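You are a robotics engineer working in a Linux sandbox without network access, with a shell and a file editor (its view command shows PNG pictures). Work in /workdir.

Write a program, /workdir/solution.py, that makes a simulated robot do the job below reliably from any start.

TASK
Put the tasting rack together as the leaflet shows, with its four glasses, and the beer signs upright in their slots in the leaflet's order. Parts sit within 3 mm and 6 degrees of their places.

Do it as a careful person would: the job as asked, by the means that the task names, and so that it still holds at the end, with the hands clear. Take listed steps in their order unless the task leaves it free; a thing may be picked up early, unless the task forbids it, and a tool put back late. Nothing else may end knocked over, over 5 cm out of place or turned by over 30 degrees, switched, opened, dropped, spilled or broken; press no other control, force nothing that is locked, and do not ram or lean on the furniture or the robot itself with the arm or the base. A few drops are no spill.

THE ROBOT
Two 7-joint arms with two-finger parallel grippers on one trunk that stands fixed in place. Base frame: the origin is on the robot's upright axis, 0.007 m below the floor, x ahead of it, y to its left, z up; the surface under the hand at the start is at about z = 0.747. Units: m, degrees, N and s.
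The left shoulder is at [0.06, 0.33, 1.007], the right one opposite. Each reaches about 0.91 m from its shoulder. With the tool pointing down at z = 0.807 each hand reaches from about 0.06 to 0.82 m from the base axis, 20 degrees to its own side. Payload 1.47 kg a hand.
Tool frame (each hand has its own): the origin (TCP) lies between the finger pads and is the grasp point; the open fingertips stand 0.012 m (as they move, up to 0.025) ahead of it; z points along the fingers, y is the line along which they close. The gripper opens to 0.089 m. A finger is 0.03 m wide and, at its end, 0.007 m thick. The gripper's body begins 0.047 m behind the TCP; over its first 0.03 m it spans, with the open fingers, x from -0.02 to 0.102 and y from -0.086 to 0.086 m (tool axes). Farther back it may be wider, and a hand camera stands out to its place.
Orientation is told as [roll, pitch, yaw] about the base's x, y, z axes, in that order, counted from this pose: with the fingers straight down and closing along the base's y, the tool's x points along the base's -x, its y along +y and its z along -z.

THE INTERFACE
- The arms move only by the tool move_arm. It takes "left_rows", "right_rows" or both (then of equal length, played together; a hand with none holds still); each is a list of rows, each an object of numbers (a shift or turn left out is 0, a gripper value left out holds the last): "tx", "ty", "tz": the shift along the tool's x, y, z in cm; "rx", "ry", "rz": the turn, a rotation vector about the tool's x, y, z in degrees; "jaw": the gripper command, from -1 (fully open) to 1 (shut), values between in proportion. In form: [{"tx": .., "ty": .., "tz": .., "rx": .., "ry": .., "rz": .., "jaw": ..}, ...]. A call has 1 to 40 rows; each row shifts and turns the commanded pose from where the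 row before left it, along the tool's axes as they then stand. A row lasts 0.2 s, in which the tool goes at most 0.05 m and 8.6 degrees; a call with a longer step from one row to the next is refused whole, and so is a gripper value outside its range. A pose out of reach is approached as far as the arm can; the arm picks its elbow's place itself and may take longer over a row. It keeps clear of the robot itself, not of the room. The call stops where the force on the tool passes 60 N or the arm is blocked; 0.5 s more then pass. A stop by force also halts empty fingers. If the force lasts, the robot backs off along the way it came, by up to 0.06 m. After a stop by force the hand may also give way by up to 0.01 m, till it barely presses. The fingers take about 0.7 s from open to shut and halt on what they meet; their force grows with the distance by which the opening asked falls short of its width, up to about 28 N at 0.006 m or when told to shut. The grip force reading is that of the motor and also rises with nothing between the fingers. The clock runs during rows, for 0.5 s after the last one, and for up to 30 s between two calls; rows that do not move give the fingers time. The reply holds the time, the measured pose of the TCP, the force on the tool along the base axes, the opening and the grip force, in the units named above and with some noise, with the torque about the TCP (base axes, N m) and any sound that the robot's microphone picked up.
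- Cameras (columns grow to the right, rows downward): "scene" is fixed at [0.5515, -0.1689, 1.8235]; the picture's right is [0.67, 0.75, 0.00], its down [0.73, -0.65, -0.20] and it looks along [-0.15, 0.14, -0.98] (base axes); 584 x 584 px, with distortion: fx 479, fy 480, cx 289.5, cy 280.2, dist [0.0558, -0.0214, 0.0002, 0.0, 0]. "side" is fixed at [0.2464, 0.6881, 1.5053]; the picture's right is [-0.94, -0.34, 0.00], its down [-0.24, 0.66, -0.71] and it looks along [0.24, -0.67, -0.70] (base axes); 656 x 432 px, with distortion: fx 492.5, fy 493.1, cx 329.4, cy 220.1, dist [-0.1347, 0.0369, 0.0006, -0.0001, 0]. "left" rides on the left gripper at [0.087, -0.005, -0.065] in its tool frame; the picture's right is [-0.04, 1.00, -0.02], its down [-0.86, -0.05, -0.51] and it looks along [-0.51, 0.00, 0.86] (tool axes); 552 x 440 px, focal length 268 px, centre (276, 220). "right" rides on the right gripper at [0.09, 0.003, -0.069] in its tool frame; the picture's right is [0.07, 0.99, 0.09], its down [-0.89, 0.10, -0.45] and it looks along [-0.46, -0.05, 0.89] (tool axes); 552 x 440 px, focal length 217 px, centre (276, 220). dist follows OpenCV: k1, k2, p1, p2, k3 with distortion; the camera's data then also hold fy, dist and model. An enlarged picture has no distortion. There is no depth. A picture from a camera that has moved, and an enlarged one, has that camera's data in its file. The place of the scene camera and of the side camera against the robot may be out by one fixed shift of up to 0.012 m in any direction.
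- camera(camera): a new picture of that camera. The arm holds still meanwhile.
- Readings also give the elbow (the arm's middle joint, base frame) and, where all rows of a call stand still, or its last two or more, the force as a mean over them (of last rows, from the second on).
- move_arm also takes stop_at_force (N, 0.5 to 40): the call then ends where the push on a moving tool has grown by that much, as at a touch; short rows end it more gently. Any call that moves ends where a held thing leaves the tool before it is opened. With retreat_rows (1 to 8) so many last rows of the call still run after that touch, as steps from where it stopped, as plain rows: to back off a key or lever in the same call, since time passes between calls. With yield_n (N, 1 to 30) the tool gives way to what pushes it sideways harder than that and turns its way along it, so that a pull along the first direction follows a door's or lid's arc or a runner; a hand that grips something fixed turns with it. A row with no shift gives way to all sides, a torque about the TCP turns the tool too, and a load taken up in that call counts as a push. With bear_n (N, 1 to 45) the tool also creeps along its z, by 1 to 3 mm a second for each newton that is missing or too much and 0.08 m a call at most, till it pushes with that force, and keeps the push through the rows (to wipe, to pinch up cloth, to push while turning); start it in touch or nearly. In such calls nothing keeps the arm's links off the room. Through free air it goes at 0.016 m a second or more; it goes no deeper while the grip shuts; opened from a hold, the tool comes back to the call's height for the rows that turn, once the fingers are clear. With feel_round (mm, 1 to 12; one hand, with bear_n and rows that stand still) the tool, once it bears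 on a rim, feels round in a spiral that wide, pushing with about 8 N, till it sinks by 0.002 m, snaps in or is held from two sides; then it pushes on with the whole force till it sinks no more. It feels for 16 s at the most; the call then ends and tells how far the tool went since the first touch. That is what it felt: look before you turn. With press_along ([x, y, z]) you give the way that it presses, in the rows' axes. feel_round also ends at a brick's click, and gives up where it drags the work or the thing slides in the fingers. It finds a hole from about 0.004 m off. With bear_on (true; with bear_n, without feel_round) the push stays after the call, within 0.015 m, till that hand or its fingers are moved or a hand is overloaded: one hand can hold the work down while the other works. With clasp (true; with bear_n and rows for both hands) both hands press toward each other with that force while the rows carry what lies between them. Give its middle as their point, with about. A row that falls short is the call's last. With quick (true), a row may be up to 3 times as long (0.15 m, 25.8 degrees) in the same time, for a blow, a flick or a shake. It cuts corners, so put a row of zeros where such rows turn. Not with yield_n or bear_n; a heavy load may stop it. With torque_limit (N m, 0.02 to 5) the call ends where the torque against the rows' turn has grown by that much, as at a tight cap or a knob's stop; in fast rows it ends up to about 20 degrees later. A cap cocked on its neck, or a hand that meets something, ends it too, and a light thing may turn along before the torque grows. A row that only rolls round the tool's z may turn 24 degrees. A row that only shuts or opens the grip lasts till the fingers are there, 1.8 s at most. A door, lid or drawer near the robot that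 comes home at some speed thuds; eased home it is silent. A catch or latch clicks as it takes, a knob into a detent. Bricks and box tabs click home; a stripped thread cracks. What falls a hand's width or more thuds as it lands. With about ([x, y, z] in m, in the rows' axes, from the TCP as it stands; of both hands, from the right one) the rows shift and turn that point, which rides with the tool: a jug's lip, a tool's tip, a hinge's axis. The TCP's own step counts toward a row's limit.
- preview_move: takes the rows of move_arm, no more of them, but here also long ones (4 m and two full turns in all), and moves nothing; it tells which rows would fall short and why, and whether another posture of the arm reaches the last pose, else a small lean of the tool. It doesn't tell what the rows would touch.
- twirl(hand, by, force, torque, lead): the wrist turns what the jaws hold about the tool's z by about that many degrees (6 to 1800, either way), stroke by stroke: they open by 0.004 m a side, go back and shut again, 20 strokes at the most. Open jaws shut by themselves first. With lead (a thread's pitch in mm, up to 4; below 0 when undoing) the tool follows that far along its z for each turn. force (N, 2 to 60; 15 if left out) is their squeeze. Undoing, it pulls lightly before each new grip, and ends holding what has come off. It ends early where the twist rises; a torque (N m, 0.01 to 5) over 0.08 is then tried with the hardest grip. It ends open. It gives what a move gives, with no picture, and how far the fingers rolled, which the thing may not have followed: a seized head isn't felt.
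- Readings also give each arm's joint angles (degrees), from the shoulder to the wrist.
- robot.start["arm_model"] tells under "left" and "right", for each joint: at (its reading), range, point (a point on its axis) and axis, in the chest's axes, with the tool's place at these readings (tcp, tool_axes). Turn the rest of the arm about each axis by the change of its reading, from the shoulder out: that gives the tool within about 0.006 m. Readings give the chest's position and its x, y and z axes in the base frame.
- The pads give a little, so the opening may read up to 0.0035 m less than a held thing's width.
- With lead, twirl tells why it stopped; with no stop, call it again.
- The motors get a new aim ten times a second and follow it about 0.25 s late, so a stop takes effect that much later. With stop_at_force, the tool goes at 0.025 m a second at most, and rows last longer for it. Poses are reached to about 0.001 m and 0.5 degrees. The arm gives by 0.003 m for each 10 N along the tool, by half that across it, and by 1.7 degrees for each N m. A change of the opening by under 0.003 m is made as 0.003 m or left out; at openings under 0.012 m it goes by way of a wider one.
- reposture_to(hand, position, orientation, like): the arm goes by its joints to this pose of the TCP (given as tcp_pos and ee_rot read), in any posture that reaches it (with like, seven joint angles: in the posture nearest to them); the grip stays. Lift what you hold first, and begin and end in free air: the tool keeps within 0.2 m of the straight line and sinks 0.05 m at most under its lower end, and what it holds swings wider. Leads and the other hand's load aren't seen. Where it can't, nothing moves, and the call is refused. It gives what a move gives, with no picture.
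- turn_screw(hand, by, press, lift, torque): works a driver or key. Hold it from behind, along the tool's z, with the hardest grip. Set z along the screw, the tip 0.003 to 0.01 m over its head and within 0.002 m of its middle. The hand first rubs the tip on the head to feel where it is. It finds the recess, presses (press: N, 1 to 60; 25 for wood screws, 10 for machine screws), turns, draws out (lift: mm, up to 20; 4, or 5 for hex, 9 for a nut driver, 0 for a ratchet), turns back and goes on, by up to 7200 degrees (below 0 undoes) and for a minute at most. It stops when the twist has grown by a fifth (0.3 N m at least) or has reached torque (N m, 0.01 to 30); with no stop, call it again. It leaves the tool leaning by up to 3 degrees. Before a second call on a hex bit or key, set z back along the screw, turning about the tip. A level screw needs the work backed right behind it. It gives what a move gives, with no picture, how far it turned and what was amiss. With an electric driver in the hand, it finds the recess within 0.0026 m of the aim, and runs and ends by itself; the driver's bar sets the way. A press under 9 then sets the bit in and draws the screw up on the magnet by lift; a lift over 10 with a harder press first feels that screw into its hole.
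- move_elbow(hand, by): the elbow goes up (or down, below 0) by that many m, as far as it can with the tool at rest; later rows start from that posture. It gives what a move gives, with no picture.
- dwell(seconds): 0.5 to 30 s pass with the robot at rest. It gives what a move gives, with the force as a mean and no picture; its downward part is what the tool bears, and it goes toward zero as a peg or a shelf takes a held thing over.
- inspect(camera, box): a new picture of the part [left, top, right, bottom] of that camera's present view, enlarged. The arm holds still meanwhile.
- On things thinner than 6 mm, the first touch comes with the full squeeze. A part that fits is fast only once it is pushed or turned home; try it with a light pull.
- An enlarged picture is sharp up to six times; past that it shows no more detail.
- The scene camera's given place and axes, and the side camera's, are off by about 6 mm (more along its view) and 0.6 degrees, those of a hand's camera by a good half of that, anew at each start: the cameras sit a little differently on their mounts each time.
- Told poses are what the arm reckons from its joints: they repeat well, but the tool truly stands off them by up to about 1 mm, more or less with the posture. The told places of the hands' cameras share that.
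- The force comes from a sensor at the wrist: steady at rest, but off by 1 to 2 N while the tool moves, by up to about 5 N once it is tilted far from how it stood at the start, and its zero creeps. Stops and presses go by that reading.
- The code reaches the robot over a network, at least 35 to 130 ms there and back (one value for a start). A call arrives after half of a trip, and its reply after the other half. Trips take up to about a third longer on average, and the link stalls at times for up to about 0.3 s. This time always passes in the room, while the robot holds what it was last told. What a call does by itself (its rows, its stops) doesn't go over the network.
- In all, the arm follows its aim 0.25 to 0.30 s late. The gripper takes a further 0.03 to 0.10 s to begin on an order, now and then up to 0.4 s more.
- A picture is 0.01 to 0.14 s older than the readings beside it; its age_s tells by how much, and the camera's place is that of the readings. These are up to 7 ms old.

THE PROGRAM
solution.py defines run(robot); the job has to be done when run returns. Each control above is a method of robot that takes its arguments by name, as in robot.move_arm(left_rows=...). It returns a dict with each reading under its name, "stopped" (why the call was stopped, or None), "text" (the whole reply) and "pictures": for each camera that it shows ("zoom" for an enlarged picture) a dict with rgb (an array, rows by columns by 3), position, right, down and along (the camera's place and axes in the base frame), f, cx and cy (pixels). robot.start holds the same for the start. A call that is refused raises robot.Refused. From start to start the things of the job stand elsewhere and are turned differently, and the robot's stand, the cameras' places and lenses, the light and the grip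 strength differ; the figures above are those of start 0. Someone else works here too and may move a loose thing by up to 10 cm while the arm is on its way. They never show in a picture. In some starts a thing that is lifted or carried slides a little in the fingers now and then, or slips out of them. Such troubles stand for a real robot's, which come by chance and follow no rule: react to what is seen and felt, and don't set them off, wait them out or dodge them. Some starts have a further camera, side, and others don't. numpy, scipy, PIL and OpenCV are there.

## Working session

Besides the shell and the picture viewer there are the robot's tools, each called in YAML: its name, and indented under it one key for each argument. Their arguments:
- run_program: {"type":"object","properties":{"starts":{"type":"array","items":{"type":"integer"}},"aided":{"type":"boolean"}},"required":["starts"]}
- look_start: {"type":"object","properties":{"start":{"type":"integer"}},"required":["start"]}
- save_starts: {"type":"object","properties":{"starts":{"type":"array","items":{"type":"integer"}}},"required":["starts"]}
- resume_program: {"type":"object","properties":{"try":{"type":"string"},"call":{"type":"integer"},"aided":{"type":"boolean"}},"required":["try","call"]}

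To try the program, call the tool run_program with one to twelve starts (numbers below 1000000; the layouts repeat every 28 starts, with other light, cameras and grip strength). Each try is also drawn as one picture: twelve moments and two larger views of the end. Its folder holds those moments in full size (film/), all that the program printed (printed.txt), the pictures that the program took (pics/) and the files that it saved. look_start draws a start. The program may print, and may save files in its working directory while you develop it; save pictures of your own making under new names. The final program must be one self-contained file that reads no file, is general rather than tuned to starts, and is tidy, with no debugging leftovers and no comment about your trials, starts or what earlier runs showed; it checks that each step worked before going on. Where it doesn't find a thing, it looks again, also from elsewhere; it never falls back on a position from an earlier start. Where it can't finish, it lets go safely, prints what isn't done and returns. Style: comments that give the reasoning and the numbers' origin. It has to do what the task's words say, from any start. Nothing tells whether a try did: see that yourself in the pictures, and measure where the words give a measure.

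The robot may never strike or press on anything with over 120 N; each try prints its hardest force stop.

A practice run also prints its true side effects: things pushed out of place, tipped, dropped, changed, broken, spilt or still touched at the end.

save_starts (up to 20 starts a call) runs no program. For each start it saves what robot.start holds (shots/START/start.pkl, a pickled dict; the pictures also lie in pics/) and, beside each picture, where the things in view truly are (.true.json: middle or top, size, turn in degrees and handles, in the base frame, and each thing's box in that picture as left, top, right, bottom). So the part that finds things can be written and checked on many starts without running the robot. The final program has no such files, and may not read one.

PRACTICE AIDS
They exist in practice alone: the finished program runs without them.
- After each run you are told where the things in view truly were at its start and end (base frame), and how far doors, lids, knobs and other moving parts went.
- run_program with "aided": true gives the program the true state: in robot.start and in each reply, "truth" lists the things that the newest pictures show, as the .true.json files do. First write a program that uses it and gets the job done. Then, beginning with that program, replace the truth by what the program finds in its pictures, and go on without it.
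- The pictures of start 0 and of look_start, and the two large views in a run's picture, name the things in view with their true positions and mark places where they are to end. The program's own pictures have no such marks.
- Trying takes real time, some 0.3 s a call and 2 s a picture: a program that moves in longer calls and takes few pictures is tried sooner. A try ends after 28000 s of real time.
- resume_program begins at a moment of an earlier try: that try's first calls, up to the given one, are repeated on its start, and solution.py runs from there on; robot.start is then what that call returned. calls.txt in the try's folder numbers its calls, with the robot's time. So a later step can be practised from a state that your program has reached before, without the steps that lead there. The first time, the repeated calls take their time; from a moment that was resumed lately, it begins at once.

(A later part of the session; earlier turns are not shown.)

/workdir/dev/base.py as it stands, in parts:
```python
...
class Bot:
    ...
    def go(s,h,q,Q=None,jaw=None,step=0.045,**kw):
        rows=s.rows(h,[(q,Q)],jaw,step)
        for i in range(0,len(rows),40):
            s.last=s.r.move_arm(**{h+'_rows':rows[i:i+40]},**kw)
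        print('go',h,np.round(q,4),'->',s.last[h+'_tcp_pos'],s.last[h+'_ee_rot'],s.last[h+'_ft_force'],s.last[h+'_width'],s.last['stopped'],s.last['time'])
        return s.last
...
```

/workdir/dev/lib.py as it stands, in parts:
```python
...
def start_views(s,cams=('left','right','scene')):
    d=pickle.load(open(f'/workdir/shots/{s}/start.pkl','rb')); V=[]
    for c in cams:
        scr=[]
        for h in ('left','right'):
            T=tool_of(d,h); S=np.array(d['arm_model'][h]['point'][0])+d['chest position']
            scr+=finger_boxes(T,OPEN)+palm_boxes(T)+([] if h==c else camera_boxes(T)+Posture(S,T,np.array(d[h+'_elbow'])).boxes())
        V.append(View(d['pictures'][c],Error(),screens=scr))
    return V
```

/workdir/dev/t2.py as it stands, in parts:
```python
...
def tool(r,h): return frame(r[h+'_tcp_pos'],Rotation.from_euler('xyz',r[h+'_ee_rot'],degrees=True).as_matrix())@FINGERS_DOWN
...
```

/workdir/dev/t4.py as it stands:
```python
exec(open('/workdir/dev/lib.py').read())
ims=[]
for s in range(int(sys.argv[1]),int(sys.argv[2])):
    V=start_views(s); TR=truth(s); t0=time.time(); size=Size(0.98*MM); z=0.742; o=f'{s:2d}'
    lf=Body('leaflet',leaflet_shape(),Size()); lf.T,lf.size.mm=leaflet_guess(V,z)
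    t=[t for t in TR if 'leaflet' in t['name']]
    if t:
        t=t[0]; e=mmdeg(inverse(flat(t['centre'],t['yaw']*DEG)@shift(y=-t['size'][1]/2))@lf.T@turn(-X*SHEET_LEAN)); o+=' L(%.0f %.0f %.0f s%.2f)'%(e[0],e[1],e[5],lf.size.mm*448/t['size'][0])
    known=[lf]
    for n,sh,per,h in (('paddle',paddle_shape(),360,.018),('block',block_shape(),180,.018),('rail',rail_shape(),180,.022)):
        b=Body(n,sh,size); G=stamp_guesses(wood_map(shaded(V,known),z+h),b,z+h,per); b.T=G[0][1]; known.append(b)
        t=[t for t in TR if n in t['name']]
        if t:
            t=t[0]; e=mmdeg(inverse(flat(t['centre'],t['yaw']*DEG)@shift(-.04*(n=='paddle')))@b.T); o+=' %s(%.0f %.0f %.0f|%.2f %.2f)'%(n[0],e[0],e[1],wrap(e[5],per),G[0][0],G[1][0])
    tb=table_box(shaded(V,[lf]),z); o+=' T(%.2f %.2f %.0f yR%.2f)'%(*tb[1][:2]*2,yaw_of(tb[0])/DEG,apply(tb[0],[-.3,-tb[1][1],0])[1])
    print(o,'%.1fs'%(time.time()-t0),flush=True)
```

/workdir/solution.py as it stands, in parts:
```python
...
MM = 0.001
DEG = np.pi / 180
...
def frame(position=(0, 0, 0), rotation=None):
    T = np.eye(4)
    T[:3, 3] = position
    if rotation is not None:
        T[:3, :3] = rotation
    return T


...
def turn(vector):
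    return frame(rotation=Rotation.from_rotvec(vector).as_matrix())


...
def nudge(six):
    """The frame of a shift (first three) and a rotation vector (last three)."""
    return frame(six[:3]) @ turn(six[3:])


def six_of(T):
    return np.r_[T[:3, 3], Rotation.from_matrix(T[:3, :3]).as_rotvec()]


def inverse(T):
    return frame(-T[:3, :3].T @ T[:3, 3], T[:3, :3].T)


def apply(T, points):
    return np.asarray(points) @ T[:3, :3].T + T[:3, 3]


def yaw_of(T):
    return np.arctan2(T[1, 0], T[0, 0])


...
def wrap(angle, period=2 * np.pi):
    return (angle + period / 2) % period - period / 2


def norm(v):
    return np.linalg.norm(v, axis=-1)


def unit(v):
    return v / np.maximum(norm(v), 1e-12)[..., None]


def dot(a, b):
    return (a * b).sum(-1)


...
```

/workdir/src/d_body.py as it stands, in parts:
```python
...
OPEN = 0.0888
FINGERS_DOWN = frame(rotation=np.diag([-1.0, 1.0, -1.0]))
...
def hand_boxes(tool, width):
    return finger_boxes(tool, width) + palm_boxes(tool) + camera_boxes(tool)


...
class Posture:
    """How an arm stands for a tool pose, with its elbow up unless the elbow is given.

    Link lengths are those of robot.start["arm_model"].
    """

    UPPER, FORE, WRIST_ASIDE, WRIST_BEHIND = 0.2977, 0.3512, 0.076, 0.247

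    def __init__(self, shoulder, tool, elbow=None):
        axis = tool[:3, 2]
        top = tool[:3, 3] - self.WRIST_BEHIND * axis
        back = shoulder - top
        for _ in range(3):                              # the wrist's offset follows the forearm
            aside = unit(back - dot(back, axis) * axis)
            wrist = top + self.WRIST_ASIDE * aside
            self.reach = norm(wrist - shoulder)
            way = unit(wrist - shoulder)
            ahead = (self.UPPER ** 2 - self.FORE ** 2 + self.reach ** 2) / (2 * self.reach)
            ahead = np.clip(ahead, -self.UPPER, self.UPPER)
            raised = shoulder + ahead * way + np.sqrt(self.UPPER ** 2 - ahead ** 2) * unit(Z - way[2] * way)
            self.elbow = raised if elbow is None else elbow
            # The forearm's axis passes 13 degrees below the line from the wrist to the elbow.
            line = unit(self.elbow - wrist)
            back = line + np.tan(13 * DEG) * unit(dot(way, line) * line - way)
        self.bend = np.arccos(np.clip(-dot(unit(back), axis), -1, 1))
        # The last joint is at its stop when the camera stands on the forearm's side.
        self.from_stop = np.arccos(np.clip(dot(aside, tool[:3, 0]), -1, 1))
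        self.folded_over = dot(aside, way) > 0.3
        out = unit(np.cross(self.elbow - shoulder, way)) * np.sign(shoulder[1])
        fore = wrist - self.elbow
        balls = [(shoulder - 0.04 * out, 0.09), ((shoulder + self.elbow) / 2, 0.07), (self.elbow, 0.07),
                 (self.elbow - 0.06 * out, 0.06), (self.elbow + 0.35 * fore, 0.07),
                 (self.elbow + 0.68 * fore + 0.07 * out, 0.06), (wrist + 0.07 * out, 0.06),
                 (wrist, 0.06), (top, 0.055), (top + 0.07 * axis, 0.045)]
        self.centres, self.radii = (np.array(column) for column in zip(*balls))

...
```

```bash
cd /workdir && python3 - <<'E'
p='src/d_body.py'; s=open(p).read()
old=s[s.index("        # The last joint is at its stop"):]
new='''        # The last joint is at one stop or the other (0, 360 degrees) with the camera on the forearm's side.
        self.spin = np.arctan2(dot(aside, tool[:3, 1]), dot(aside, tool[:3, 0])) % (2 * np.pi)
        self.from_stop = abs(wrap(self.spin))
        self.folded_over = dot(aside, way) > 0.3
        out = unit(np.cross(self.elbow - shoulder, way)) * np.sign(shoulder[1])
        fore = wrist - self.elbow
        self.links = [(shoulder - 0.04 * out, 0.09), ((shoulder + self.elbow) / 2, 0.07), (self.elbow, 0.07),
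                      (self.elbow - 0.06 * out, 0.06), (self.elbow + 0.35 * fore, 0.07),
                      (self.elbow + 0.68 * fore + 0.07 * out, 0.06), (wrist + 0.07 * out, 0.06),
                      (wrist, 0.06), (top, 0.055), (top + 0.07 * axis, 0.045)]
        hand = [(apply(tool, centre), radius) for centre, radius in self.HAND]
        self.centres, self.radii = (np.array(column) for column in zip(*self.links, *hand))

    def boxes(self):
        return [(frame(centre), np.full(3, radius)) for centre, radius in self.links]

    def gap(self, other):
        """The least distance between two arms."""
        return (norm(self.centres[:, None] - other.centres) - self.radii[:, None] - other.radii).min()

    def possible(self):
        """Short of full stretch (0.649 m), a straight wrist and the last joint's stop."""
        return (0.15 < self.reach < 0.635 and self.bend > 15 * DEG and self.from_stop > 25 * DEG
                and not self.folded_over)
'''
s=s.replace(old,new)
s=s.replace('''0.076, 0.247
''','''0.076, 0.247
    HAND = (((0, 0, -0.11), 0.06), ((0, 0.04, -0.025), 0.05), ((0, -0.04, -0.025), 0.05), ((0.09, 0, -0.08), 0.04))
''')
s=s.replace("Link lengths are those of robot.start[\"arm_model\"].","Link lengths are those of robot.start[\"arm_model\"]. The arm's bulk is a chain of balls.")
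open(p,'w').write(s)
E
cat > src/f_arm.py <<'E'


# ---------------------------------------------------------------------------
# The arms
# ---------------------------------------------------------------------------

ROW_SHIFT, ROW_TURN = 0.045, 8.0 * DEG                 # a little under a row's limits
ROW_KEYS = ("tx", "ty", "tz", "rx", "ry", "rz")


class Mishap(Exception):
    """A step did not work out; the job looks again and tries anew."""


def tool_pose(position, yaw, swing=(0, 0, 0)):
    """Fingers down, turned about the vertical, then tilted by a rotation vector."""
    return frame(position) @ turn(swing) @ turn(Z * yaw) @ FINGERS_DOWN


def straight(start, goal, step):
    """Poses from after `start` up to `goal`, at most `step` apart."""
    change = six_of(inverse(start) @ goal)
    count = int(max(norm(change[:3]) / step, norm(change[3:]) / ROW_TURN)) + 1
    return [start @ nudge(change * k / count) for k in range(1, count + 1)]


class Arm:
    def __init__(self, robot, side):
        start = robot.start
        self.robot, self.side = robot, side
        self.shoulder = np.add(start["arm_model"][side]["point"][0], start["chest position"])
        self.outward = np.sign(self.shoulder[1])
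        self.read(start)
        # Rows count from the commanded pose, which no reply tells, so it is kept here.
        self.command = self.tool
        self.load, self.in_hand = None, None

    def read(self, reply):
        def value(name):
            return np.array(reply[f"{self.side}_{name}"])

        rotation = Rotation.from_euler("xyz", value("ee_rot"), degrees=True).as_matrix()
        self.tool = frame(value("tcp_pos"), rotation) @ FINGERS_DOWN
        self.width, self.force, self.joints = float(value("width")), value("ft_force"), value("joint angles")
        self.posture = Posture(self.shoulder, self.tool, value("elbow"))

    def boxes(self):
        return hand_boxes(self.tool, self.width) + self.posture.boxes()

    def bearing(self, position):
        return np.arctan2(*(position - self.shoulder)[1::-1])

    def coordinates(self, tool, spin):
        """Position, turn against the arm's bearing and tilt; the turn lies near the last joint's `spin`."""
        pivot = np.cross(-Z, tool[:3, 2])
        swing = unit(pivot) * np.arctan2(norm(pivot), -tool[2, 2])
        against = yaw_of(turn(-swing) @ tool @ FINGERS_DOWN) - self.bearing(tool[:3, 3])
        return np.r_[tool[:3, 3], spin + wrap(against - spin), swing]

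    def sweep(self, start, goal):
        """Poses along the line to `goal`, turning the way round that does not pass the last joint's stop."""
        first = self.coordinates(start, np.pi + self.outward * self.joints[6] * DEG)
        last = self.coordinates(goal, Posture(self.shoulder, goal).spin)

        def pose(share):
            c = first + share * (last - first)
            return tool_pose(c[:3], c[3] + self.bearing(c[:3]), c[4:])

        shares = np.linspace(0, 1, 9)
        steps = np.array([six_of(inverse(pose(a)) @ pose(b)) for a, b in zip(shares, shares[1:])])
        rows = np.r_[0, np.cumsum(np.maximum(norm(steps[:, :3]) / ROW_SHIFT, norm(steps[:, 3:]) / ROW_TURN) + 1e-9)]
        # Two shorter rows at each end ease the motion in and out.
        count = int(rows[-1] / 0.95) + 3
        pace = np.minimum(np.minimum(np.arange(1, count + 1), np.arange(count, 0, -1)), 3)
        return [pose(share) for share in np.interp(np.cumsum(pace) / pace.sum(), rows / rows[-1], shares)]

    def follow(self, poses, width=None, **options):
        """Move through the poses, one a row. Returns why the arm stopped short, or None."""
        for first in range(0, len(poses), 40):
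            rows = []
            for pose in poses[first:first + 40]:
                step = six_of(inverse(self.command) @ pose) * np.repeat([100, 1 / DEG], 3)
                rows.append(dict(zip(ROW_KEYS, step.tolist())))
                if width is not None:
                    rows[-1]["jaw"] = float(np.clip(1 - 2 * width / OPEN, -1, 1))
                self.command = pose
            reply = self.robot.move_arm(**{f"{self.side}_rows": rows}, **options)
            self.read(reply)
            if reply["stopped"]:
                self.command = self.tool                # after a stop the robot aims at where it is
                return reply["stopped"]
        return None
E
cat > dev/build.sh <<'E'
#!/bin/bash
# usage: dev/build.sh [extra files appended]
cd /workdir; cat src/[a-z]_*.py "$@" > solution.py; python3 -m py_compile solution.py && wc -l solution.py
E
chmod +x dev/build.sh
cat > dev/x1.py <<'E'

def run(robot):
    L=Arm(robot,'left'); R=Arm(robot,'right')
    def rep(a,tag):
        p=Posture(a.shoulder,a.command); e=six_of(inverse(a.command)@a.tool)
        print('%-8s'%tag,np.round(e[:3]/MM,1),np.round(e[3:]/DEG,1),'elb',np.round((a.posture.elbow-p.elbow)/MM),'spin %.0f %.0f'%(p.spin/DEG,180+a.outward*a.joints[6]),'reach %.3f bend %.0f'%(p.reach,p.bend/DEG),np.round(a.joints))
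    def go(a,p,yaw,sw=(0,0,0),tag=''):
        st=a.follow(a.sweep(a.command,tool_pose(p,yaw*DEG,np.array(sw)*DEG))); rep(a,tag)
        if st: print(st)
    rep(L,'L'); rep(R,'R')
    go(R,(.45,-.26,1.03),-90,tag='R-90')
    r=robot.move_elbow(hand='right',by=0.1); print(r['text'][:200]); R.read(r); rep(R,'elbow')
    go(R,(.45,-.26,1.0),-90,tag='down')
    go(L,(.45,.3,1.03),90,tag='L90')
    go(L,(.45,.3,1.03),180,tag='L180')
    r=robot.move_elbow(hand='left',by=0.1); print(r['text'][:200]); L.read(r); rep(L,'elbow')
    go(L,(.45,.3,1.03),270,tag='L270')
    go(L,(.45,.3,1.0),180,(25,0,0),tag='tiltx')
    go(L,(.45,.3,1.0),180,(-25,0,0),tag='tilt-x')
    go(L,(.45,.3,1.0),180,(0,0,0),tag='none')
    go(L,(.55,.4,1.0),180,(0,-35,0),tag='out')
    go(L,(.45,.4,1.0),180,(0,20,0),tag='in')
    go(L,(.72,.45,.95),90,tag='far')
    go(L,(.76,.45,.95),90,tag='far2')
    go(L,(.78,.45,.95),90,tag='far3')
    go(L,(.81,.45,.95),90,tag='far4')
    go(L,(.70,.45,.95),90,tag='back')
    go(L,(.28,.4,.95),90,tag='near')
    go(L,(.24,.4,.95),90,tag='near2')
    go(L,(.45,.3,.95),90,tag='mid')
E
dev/build.sh dev/x1.py
```

```text
953 solution.py
```

run_program:
  starts: [36]
  aided: true

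```text
start 36: the program ran to its end; ended at 44 s after 20 calls; force stops 0; side effects: none; picture: runs/007_start36/film.png
truly, at the start (base frame, m): tasting paddle middle [0.409, -0.033, 0.743], turned -84.0 degrees; rack upright middle [0.348, -0.466, 0.772], turned 110.0 degrees; rack upright middle [0.442, -0.431, 0.772], turned 110.0 degrees; glass rail middle [0.656, -0.203, 0.749], turned -79.0 degrees; tasting glass middle [0.432, 0.317, 0.781], turned 89.0 degrees; tasting glass middle [0.555, 0.243, 0.781], turned 21.0 degrees; tasting glass middle [0.607, 0.351, 0.781], turned 21.0 degrees; tasting glass middle [0.709, 0.165, 0.781], turned -105.0 degrees; red beer sign middle [0.343, -0.382, 0.764], turned 110.0 degrees; green beer sign middle [0.392, -0.364, 0.764], turned -70.0 degrees; yellow beer sign middle [0.294, -0.4, 0.764], turned -70.0 degrees; black beer sign middle [0.441, -0.347, 0.764], turned 110.0 degrees; wooden rest middle [0.619, -0.142, 0.741], turned -100.0 degrees; rack leaflet middle [0.85, -0.125, 0.871], turned -95.0 degrees; slotted block middle [0.38, -0.406, 0.743], turned -70.0 degrees
truly, at the end (base frame, m): tasting paddle middle [0.409, -0.033, 0.743], turned -84.0 degrees; rack upright middle [0.348, -0.466, 0.772], turned 110.0 degrees; rack upright middle [0.442, -0.431, 0.772], turned 110.0 degrees; glass rail middle [0.656, -0.203, 0.749], turned -79.0 degrees; tasting glass middle [0.432, 0.317, 0.781], turned 89.0 degrees; tasting glass middle [0.555, 0.243, 0.781], turned 21.0 degrees; tasting glass middle [0.607, 0.351, 0.781], turned 21.0 degrees; tasting glass middle [0.709, 0.165, 0.781], turned -105.0 degrees; red beer sign middle [0.343, -0.382, 0.764], turned 110.0 degrees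; green beer sign middle [0.392, -0.364, 0.764], turned -70.0 degrees; yellow beer sign middle [0.294, -0.4, 0.764], turned -70.0 degrees; black beer sign middle [0.441, -0.347, 0.764], turned 110.0 degrees; slotted block middle [0.38, -0.406, 0.743], turned -70.0 degrees; wooden rest middle [0.619, -0.142, 0.741], turned -100.0 degrees
   16.  158.  127.   -7.   68.  -74.]
L90      [-0.7  0.9  0.4] [-0.1  0.1 -0.1] elb [11. 74. -9.] spin 94 107 reach 0.415 bend 99 [ 49. -22. -38. 124. -14.  75. -73.]
L180     [-0.7 -0.7  0.5] [ 0.   0.1 -0.1] elb [ 5. 44. -4.] spin 184 192 reach 0.415 bend 99 [ 34. -19. -25. 124.  -8.  74.  12.]
time: 13.8
left_tcp_pos: [0.4493, 0.3007, 1.0294]
left_ee_rot: [0.0, 0.1, -180.0]
left_ft_force: [0.2, 0.4, -0.4]
left_wrist_torque: [-0.06, 0.03, 0.0]
left_width: 0.0888
left_grip_force: 0.0
left_joi
elbow    [-0.7 -0.7  0.6] [ 0.   0.1 -0. ] elb [ 5. 44. -4.] spin 184 192 reach 0.415 bend 99 [ 34. -19. -25. 124.  -8.  74.  12.]
L270     [ 0.4 -0.2  1.2] [ 0.   0.  -0.1] elb [ 2. 24. -1.] spin 274 279 reach 0.415 bend 99 [ 21. -18. -15. 124.  -5.  73.  99.]
tiltx    [-0.8  0.   0.1] [-0.2 -0.2 -0.1] elb [ 3. 10. -1.] spin 197 208 reach 0.406 bend 99 [ 30. -12. -11. 125. -26.  77.  28.]
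tilt-x   [ 0.  -0.8 -0.2] [ 0.2 -0.1  0. ] elb [-7. 61. -6.] spin 171 171 reach 0.391 bend 95 [ 33. -19. -38. 129.  14.  68.  -9.]
none     [-0.2 -0.5  0.3] [-0.1  0.1 -0.1] elb [ 3. 37. -2.] spin 184 191 reach 0.396 bend 94 [ 30. -18. -23. 128.  -7.  68.  11.]
out      [-0.5 -1.  -0.1] [0.1 0.  0.2] elb [-8. 55. -5.] spin 166 179 reach 0.330 bend 45 [ 25. -19. -35. 142. -13.  19.  -1.]
in       [-0.6 -0.8  0.1] [ 0.1 -0.  -0.2] elb [-1. -4.  0.] spin 171 172 reach 0.479 bend 116 [ 29.   1. -37. 108.  -2.  90.  -8.]
far      [-1.   1.1  0.6] [ 0.2 -0.  -0.1] elb [  5. -28.  -2.] spin 80 73 reach 0.625 bend 106 [   1.   46.  -22.   55.   16.   81. -107.]
far2     [-0.7 13.8  1.2] [ 0.1  0.1 -0.1] elb [-1. -2.  7.] spin 80 77 reach 0.662 bend 107 [  -6.   62.  -18.   25.   16.   94. -103.]
far3     [-1.4 32.8  1.2] [ 0.2 -0.  -0.2] elb [-2. -1.  8.] spin 81 77 reach 0.681 bend 106 [  -6.   63.  -18.   25.   16.   94. -103.]
far4     [ 0.1 63.   1.6] [ 0.2 -0.  -0.1] elb [-3. -1. 12.] spin 81 77 reach 0.710 bend 106 [  -6.   62.  -18.   25.   16.   94. -103.]
back     [-0.1 63.   1.3] [ 0.3 -0.  -0.2] elb [-50. -41.  48.] spin 79 72 reach 0.606 bend 102 [   6.   25.  -23.   88.   10.   68. -108.]
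near     [ 0.  62.7  4.4] [ 0.5 -0.2  0.1] elb [-78.  64. -88.] spin 72 84 reach 0.245 bend 97 [ -2. -72. -16. 166. -16.  85. -96.]
near2    [-0.5 47.8  3.4] [ 0.5 -0.1  0.1] elb [-62.  78. -83.] spin 69 82 reach 0.223 bend 104 [ -4. -80. -16. 168. -16.  91. -98.]
mid      [ 0.3 47.4  3.1] [0.1 0.  0.3] elb [-47.  23.  -8.] spin 94 98 reach 0.368 bend 85 [ 14. -24.  -8. 143.  -4.  60. -82.]
```

```bash
cd /workdir && grep -v "^left\|^time" runs/007_start36/printed.txt | head -12
```

```text
L        [0. 0. 0.] [0. 0. 0.] elb [ 39.  74. -11.] spin 22 36 reach 0.433 bend 102 [  73.  -23.  -42.  119.  -16.   78. -144.]
R        [0. 0. 0.] [0. 0. 0.] elb [  27. -111.  -30.] spin 352 332 reach 0.507 bend 93 [ -52.   30.   74.   99.  -30.   74. -152.]
R-90     [-0.7 -0.3  0.1] [0.  0.  0.2] elb [ 29. -99. -17.] spin 260 242 reach 0.419 bend 99 [-112.   26.  132.  122.  -19.   76.  -62.]
elbow    [ 0.3 -0.1 -0.2] [-0.   0.1  0.1] elb [  5. -23.  -1.] spin 260 256 reach 0.419 bend 99 [-153.   17.  165.  123.   -4.   73.  -76.]
down     [0.  0.1 0.3] [0.1 0.  0.1] elb [  7. -33.  -2.] spin 260 254 reach 0.400 bend 94 [-145.   16.  158.  127.   -7.   68.  -74.]
L90      [-0.7  0.9  0.4] [-0.1  0.1 -0.1] elb [11. 74. -9.] spin 94 107 reach 0.415 bend 99 [ 49. -22. -38. 124. -14.  75. -73.]
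L180     [-0.7 -0.7  0.5] [ 0.   0.1 -0.1] elb [ 5. 44. -4.] spin 184 192 reach 0.415 bend 99 [ 34. -19. -25. 124.  -8.  74.  12.]
elbow    [-0.7 -0.7  0.6] [ 0.   0.1 -0. ] elb [ 5. 44. -4.] spin 184 192 reach 0.415 bend 99 [ 34. -19. -25. 124.  -8.  74.  12.]
L270     [ 0.4 -0.2  1.2] [ 0.   0.  -0.1] elb [ 2. 24. -1.] spin 274 279 reach 0.415 bend 99 [ 21. -18. -15. 124.  -5.  73.  99.]
tiltx    [-0.8  0.   0.1] [-0.2 -0.2 -0.1] elb [ 3. 10. -1.] spin 197 208 reach 0.406 bend 99 [ 30. -12. -11. 125. -26.  77.  28.]
tilt-x   [ 0.  -0.8 -0.2] [ 0.2 -0.1  0. ] elb [-7. 61. -6.] spin 171 171 reach 0.391 bend 95 [ 33. -19. -38. 129.  14.  68.  -9.]
none     [-0.2 -0.5  0.3] [-0.1  0.1 -0.1] elb [ 3. 37. -2.] spin 184 191 reach 0.396 bend 94 [ 30. -18. -23. 128.  -7.  68.  11.]
```

```bash
cd /workdir && head -40 runs/006_start1/printed.txt | cut -c1-110
```

```text
long     -0.70 -0.30 -0.10  0.00 -0.10  0.20 | rel -0.70 -0.30 -0.10  0.00 -0.10  0.20 3.0 None
still    -0.20 -0.40 -0.20  0.00 -0.20  0.10 | rel  0.50 -0.10 -0.10 -0.00 -0.10 -0.10 3.9 None
3mm      -0.20 -0.10  0.00  0.00 -0.20  0.10 | rel  0.00  0.30  0.20  0.00  0.00  0.00 4.9 None
6mm      -0.10  0.10 -0.10  0.00 -0.20  0.10 | rel  0.10  0.20 -0.10  0.00  0.00  0.00 5.9 None
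12mm     -0.10 -0.60  0.20  0.00 -0.20  0.10 | rel -0.00 -0.70  0.30  0.00  0.00  0.00 7.0 None
12mm+2    0.30 -0.50  0.40  0.00 -0.20  0.10 | rel  0.40  0.10  0.20  0.00  0.00  0.00 8.4 None
3mm+.3   -0.00 -0.70  0.00  0.00 -0.20  0.10 | rel -0.30 -0.20 -0.40  0.00  0.00  0.00 9.4 None
3mm+.3   -0.20 -0.30 -0.20  0.00 -0.20  0.10 | rel -0.20  0.40 -0.20  0.00  0.00  0.00 10.5 None
3mm+.3    0.50 -0.30  0.40  0.00 -0.20  0.10 | rel  0.70 -0.00  0.60  0.00  0.00  0.00 11.5 None
force     0.50 -0.40  0.10  0.00 -0.20  0.10 | rel  0.03 -0.10 -0.30  0.00  0.00  0.00 12.6 None
1.5       0.30 -0.30 -0.40  0.00 -0.20  0.10 | rel -0.20  0.10 -0.50  0.00  0.00  0.00 13.4 None
1.5       0.70  0.00  0.20  0.00 -0.20  0.10 | rel  0.41  0.30  0.60  0.00  0.00  0.00 14.2 None
long     -0.40 -0.40 -0.40 -0.10  0.10  0.00 | rel -1.10  0.05 -1.99  0.10  0.10 -0.10 17.5 None
still    -0.40 -0.10 -0.50 -0.10  0.10  0.00 | rel  0.00  0.30 -0.10  0.00  0.00 -0.00 18.3 None
3mm      -0.10 -0.20 -0.70 -0.10  0.10  0.00 | rel  0.30 -0.10 -0.20  0.00  0.00  0.00 19.4 None
6mm      -0.50 -0.20 -0.20 -0.10  0.10  0.00 | rel -0.40 -0.00  0.50  0.00  0.00  0.00 20.4 None
12mm      0.10  0.50 -0.70 -0.10  0.10  0.00 | rel  0.60  0.70 -0.50  0.00  0.00  0.00 21.4 None
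12mm+2   -0.40  0.10 -0.20 -0.10  0.10  0.00 | rel -0.50 -0.40  0.50  0.00  0.00  0.00 22.9 None
3mm+.3    0.30  0.10 -0.30 -0.10  0.10  0.00 | rel  0.70  0.00 -0.10  0.00  0.00  0.00 23.9 None
3mm+.3    0.00  0.50  0.00 -0.10  0.10  0.00 | rel -0.30  0.40  0.30  0.00  0.00  0.00 25.0 None
3mm+.3    0.00  0.70 -0.40 -0.10  0.10  0.00 | rel  0.00  0.20 -0.40  0.00  0.00  0.00 26.0 None
force    -0.10 -0.20  0.00 -0.10  0.10  0.00 | rel -0.12 -0.92  0.40  0.00  0.00  0.00 27.1 None
1.5      -0.30  0.10 -0.30 -0.10  0.10  0.00 | rel -0.20  0.30 -0.30  0.00  0.00  0.00 27.9 None
1.5      -0.10 -0.00  0.00 -0.10  0.10  0.00 | rel  0.20 -0.10  0.30  0.00  0.00  0.00 28.9 None
long      0.10 -0.40 -0.10 -0.20  0.10  0.10 | rel  0.09 -0.29  0.18 -0.10  0.20  0.10 32.0 None
still    -0.30 -0.10  0.00 -0.20 -0.00  0.30 | rel -0.40  0.30  0.10 -0.00 -0.10  0.20 32.8 None
3mm      -0.30 -0.10  0.00 -0.20 -0.00  0.30 | rel  0.00  0.00  0.00  0.00  0.00  0.00 33.9 None
6mm      -0.10  0.00  0.30 -0.20 -0.00  0.30 | rel  0.20  0.10  0.30  0.00  0.00  0.00 34.9 None
12mm      0.10 -0.50 -0.30 -0.20 -0.00  0.20 | rel  0.20 -0.50 -0.60 -0.00  0.00 -0.10 35.9 None
12mm+2    0.00 -0.60  0.30 -0.20 -0.00  0.30 | rel -0.10 -0.10  0.60  0.00 -0.00  0.10 37.4 None
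3mm+.3    0.00 -0.10  0.10 -0.20 -0.00  0.30 | rel  0.00  0.50 -0.20  0.00  0.00  0.00 38.4 None
3mm+.3   -0.30  0.00 -0.10 -0.20 -0.00  0.30 | rel -0.30  0.10 -0.20  0.00  0.00  0.00 39.5 None
3mm+.3   -0.10 -0.60  0.10 -0.20 -0.00  0.30 | rel  0.20 -0.60  0.20  0.00  0.00  0.00 40.5 None
force    -0.10 -0.10  0.20 -0.10 -0.00  0.20 | rel  0.00  0.46  0.10  0.10  0.00 -0.10 41.5 None
1.5       0.00 -0.40  0.10 -0.20 -0.00  0.30 | rel  0.10 -0.30 -0.10 -0.10 -0.00  0.10 42.4 None
1.5       0.00 -0.10  0.80 -0.20 -0.00  0.30 | rel  0.00  0.29  0.70  0.00  0.00  0.00 43.2 None
```

```bash
cd /workdir && cat dev/t2.py; python3 dev/t4.py 0 40 | cut -c1-170
```

```text
exec(open('/workdir/dev/lib.py').read())
def wire(v,boxes,im=None):
    if im is None: im=(255*(v.rgb/255.)**.55).astype(np.uint8)
    for T,h in boxes:
        C=np.array(list(itertools.product((-1,1),repeat=3)))
        for a,b in itertools.combinations(C,2):
            if (a!=b).sum()==1:
                u=v.project(apply(T,np.linspace(a*h,b*h,12)))
                for p,q in zip(u[:-1],u[1:]):
                    if p[0]>-5000 and q[0]>-5000: cv2.line(im,tuple(np.rint(p).astype(int).tolist()),tuple(np.rint(q).astype(int).tolist()),(0,255,0),1)
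    return im
def tool(r,h): return frame(r[h+'_tcp_pos'],Rotation.from_euler('xyz',r[h+'_ee_rot'],degrees=True).as_matrix())@FINGERS_DOWN
L=pickle.load(open('/workdir/runs/004_start0/log.pkl','rb'))
m=Error(nudge(spread(-0.61,2.48,-5.28,0.37,-0.1,-0.34))); ims=[]
for i in (31,39):
    T=tool(L[i][3],'right'); ims.append(wire(View(L[i][2],m),finger_boxes(T,L[i][3]['right_width'])))
v=View(loadpic('/workdir/runs/003_start0/pics/005_side.png'),Error(nudge(spread(-0.07,3.55,14.45,-0.29,-0.11,-0.31))))
for s in (3,9,21,7):
    d=pickle.load(open(f'/workdir/shots/{s}/start.pkl','rb')); T=tool(d,'left'); p=dict(d['pictures']['side' if s<10 else 'scene']); u=View(p,Error()).project(apply(T,[0,0,-.1])).astype(int)
    x0,y0=max(0,u[0]-92),max(0,u[1]-73); p['rgb']=cv2.resize(p['rgb'][y0:y0+146,x0:x0+184],None,fx=3,fy=3,interpolation=cv2.INTER_CUBIC); p['f']*=3;p['fy']*=3;p['cx']=(p['cx']-x0)*3;p['cy']=(p['cy']-y0)*3
    ims.append(wire(View(p,Error()),palm_boxes(T)[:3]))
mont(ims)
mont([(255*(pickle.load(open(f'/workdir/shots/{s}/start.pkl','rb'))['pictures'][h]['rgb']/255)**.6).astype(np.uint8) for s in range(1,13) for h in ('left','right')],cols=6,w=270,out='/workdir/dev/m2.png')
 0 p(-8 -1 0|0.68 0.63) b(2 -1 -4|0.63 0.56) r(2 3 -1|0.61 0.30) T(0.73 1.28 -5 yR-0.66) 3.9s
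 1 p(0 2 0|0.71 0.62) b(-6 -1 -2|0.65 0.56) r(0 1 -2|0.48 0.27) T(0.72 1.26 -1 yR-0.55) 3.8s
 2 p(4 -0 -1|0.74 0.67) b(-326 -625 -53|0.60 0.59) r(-4 -5 -1|0.59 0.28) T(0.73 1.25 -0 yR-0.63) 3.8s
 3 p(19 -6 1|0.56 0.52) b(-3 33 -88|0.52 0.51) r(-9 4 -1|0.43 0.25) T(0.71 1.25 -10 yR-0.54) 3.8s
 4 p(1 1 1|0.81 0.74) b(16 -1 2|0.50 0.47) r(-7 -5 1|0.53 0.25) T(0.72 1.28 -4 yR-0.57) 3.7s
 5 p(-3 -6 0|0.81 0.76) r(1 15 0|0.38 0.28) T(0.72 1.25 4 yR-0.62) 3.7s
 6 L(-2 -1 0 s1.03) p(10 -1 -1|0.57 0.53) b(-3 -33 -90|0.63 0.53) r(5 -2 -1|0.50 0.30) T(0.74 1.29 4 yR-0.56) 3.8s
 7 L(-2 -0 1 s0.98) p(8 -7 -1|0.80 0.73) b(-5 -5 0|0.67 0.55) r(-2 9 0|0.50 0.27) T(0.72 1.25 10 yR-0.51) 3.9s
 8 L(2 9 2 s0.99) p(3 1 0|0.81 0.76) b(9 -5 1|0.71 0.56) r(4 -7 -2|0.48 0.39) T(0.72 1.15 -6 yR-0.59) 4.0s
 9 p(10 -3 -1|0.58 0.55) b(-9 -39 -90|0.51 0.49) r(-2 8 0|0.49 0.25) T(0.71 1.25 7 yR-0.56) 4.0s
10 L(-2 -2 0 s0.98) p(-8 -6 1|0.71 0.66) b(-12 -6 -1|0.63 0.57) r(3 8 -1|0.57 0.27) T(0.56 0.42 -3 yR0.24) 4.0s
11 p(-8 -1 1|0.85 0.78) b(-5 1 2|0.73 0.61) r(8 1 2|0.49 0.29) T(0.72 1.29 -7 yR-0.54) 4.1s
12 L(1 -3 0 s0.98) p(13 1 0|0.54 0.52) b(15 -43 -85|0.62 0.57) r(-8 7 2|0.48 0.31) T(0.70 1.25 -3 yR-0.58) 4.1s
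13 p(2 -3 1|0.84 0.77) b(-2 -5 0|0.80 0.66) r(168 -468 -1|0.29 0.28) T(0.71 1.22 4 yR-0.45) 4.0s
14 p(-3 -6 1|0.79 0.74) b(1 -7 1|0.68 0.58) r(2 6 2|0.47 0.24) T(0.73 1.27 9 yR-0.48) 3.9s
15 L(2 -4 -1 s0.98) p(11 -7 1|0.56 0.54) b(-8 -4 1|0.53 0.50) r(-0 -5 0|0.42 0.26) T(0.75 0.86 11 yR-0.56) 4.0s
16 L(2 6 1 s1.03) p(-1 3 -1|0.72 0.67) b(2 -4 2|0.65 0.56) r(4 1 -1|0.56 0.29) T(0.74 1.29 4 yR-0.65) 4.0s
17 p(-3 1 0|0.70 0.64) b(7 5 1|0.72 0.62) r(290 349 -12|0.34 0.31) T(0.74 1.27 -3 yR-0.56) 4.0s
18 p(-3 -10 1|0.73 0.67) r(-3 -7 1|0.58 0.25) T(0.71 1.25 11 yR-0.71) 3.9s
19 p(-3 -4 -2|0.77 0.72) b(-3 -8 -2|0.75 0.56) r(1 11 0|0.51 0.29) T(0.71 1.25 8 yR-0.69) 4.0s
20 p(-2 2 0|0.64 0.59) b(20 -29 -90|0.54 0.54) r(5 5 -1|0.43 0.35) T(0.73 1.28 -11 yR-0.64) 3.9s
21 L(-2 8 -1 s0.98) p(10 -5 1|0.64 0.61) b(6 -0 2|0.65 0.56) r(-7 4 -1|0.39 0.31) T(0.72 1.26 -3 yR-0.59) 3.8s
22 p(-1 2 1|0.68 0.62) b(-4 9 0|0.57 0.50) r(-1 8 -1|0.49 0.27) T(0.72 1.24 5 yR-0.52) 4.0s
23 L(-5 0 2 s1.01) p(6 2 0|0.87 0.79) b(-12 -6 -1|0.85 0.67) r(12 8 -2|0.48 0.25) T(0.72 1.26 2 yR-0.47) 3.9s
24 p(0 4 0|0.83 0.76) r(-2 -7 0|0.50 0.26) T(0.71 1.26 14 yR-0.66) 3.9s
25 p(-2 -3 0|0.55 0.52) b(-0 -11 2|0.52 0.50) r(3 -9 0|0.65 0.30) T(0.74 1.27 -6 yR-0.53) 3.8s
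26 p(19 -1 0|0.64 0.60) b(2 -37 -90|0.56 0.53) r(-5 6 3|0.47 0.29) T(0.73 1.26 4 yR-0.55) 3.9s
27 p(-6 -7 0|0.85 0.77) b(-10 -5 0|0.67 0.57) r(3 9 1|0.49 0.27) T(0.72 1.27 5 yR-0.68) 3.9s
28 p(-4 0 0|0.70 0.66) b(2 3 -1|0.68 0.57) r(-2 -5 -1|0.49 0.27) T(0.73 1.27 -5 yR-0.65) 3.9s
29 p(-4 5 0|0.70 0.64) b(-2 -5 1|0.59 0.50) r(5 4 1|0.53 0.29) T(0.72 1.26 -1 yR-0.56) 4.0s
30 p(-4 -0 2|0.83 0.75) b(-1 -5 1|0.73 0.57) r(5 1 2|0.59 0.29) T(0.72 1.27 -1 yR-0.64) 4.1s
31 p(27 -8 1|0.54 0.50) b(-0 -41 89|0.55 0.54) r(-8 4 -1|0.49 0.23) T(0.73 1.24 -10 yR-0.54) 4.1s
32 p(-3 1 1|0.74 0.69) b(-3 5 -1|0.64 0.53) r(4 1 1|0.45 0.20) T(0.74 1.26 -4 yR-0.55) 3.9s
33 L(6 2 1 s0.99) p(10 -5 0|0.70 0.67) r(349 459 3|0.41 0.40) T(0.72 1.26 4 yR-0.63) 3.9s
34 p(14 -2 2|0.55 0.51) b(6 -3 0|0.72 0.56) r(359 320 -13|0.38 0.38) T(0.75 1.29 5 yR-0.56) 3.8s
35 L(-9 9 0 s1.02) p(-7 0 -1|0.83 0.76) b(-7 1 0|0.73 0.59) r(7 2 0|0.49 0.28) T(0.72 0.82 8 yR-0.49) 3.8s
36 L(-4 6 1 s0.99) p(-2 -3 0|0.81 0.74) b(-743 115 73|0.53 0.53) r(-5 -9 -2|0.38 0.30) T(0.72 1.24 -6 yR-0.66) 3.9s
37 p(-13 -0 -1|0.60 0.56) b(-10 -43 -87|0.58 0.56) r(2 4 -3|0.45 0.21) T(0.73 1.26 7 yR-0.58) 3.9s
38 L(2 -7 -1 s0.98) p(0 -5 -2|0.67 0.62) b(-19 -4 -1|0.63 0.59) r(-1 7 -1|0.50 0.27) T(0.70 1.10 -8 yR-0.41) 3.9s
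39 p(-4 0 1|0.84 0.77) b(-1 2 2|0.65 0.55) r(2 2 -1|0.53 0.28) T(0.72 1.28 -6 yR-0.56) 3.9s
```

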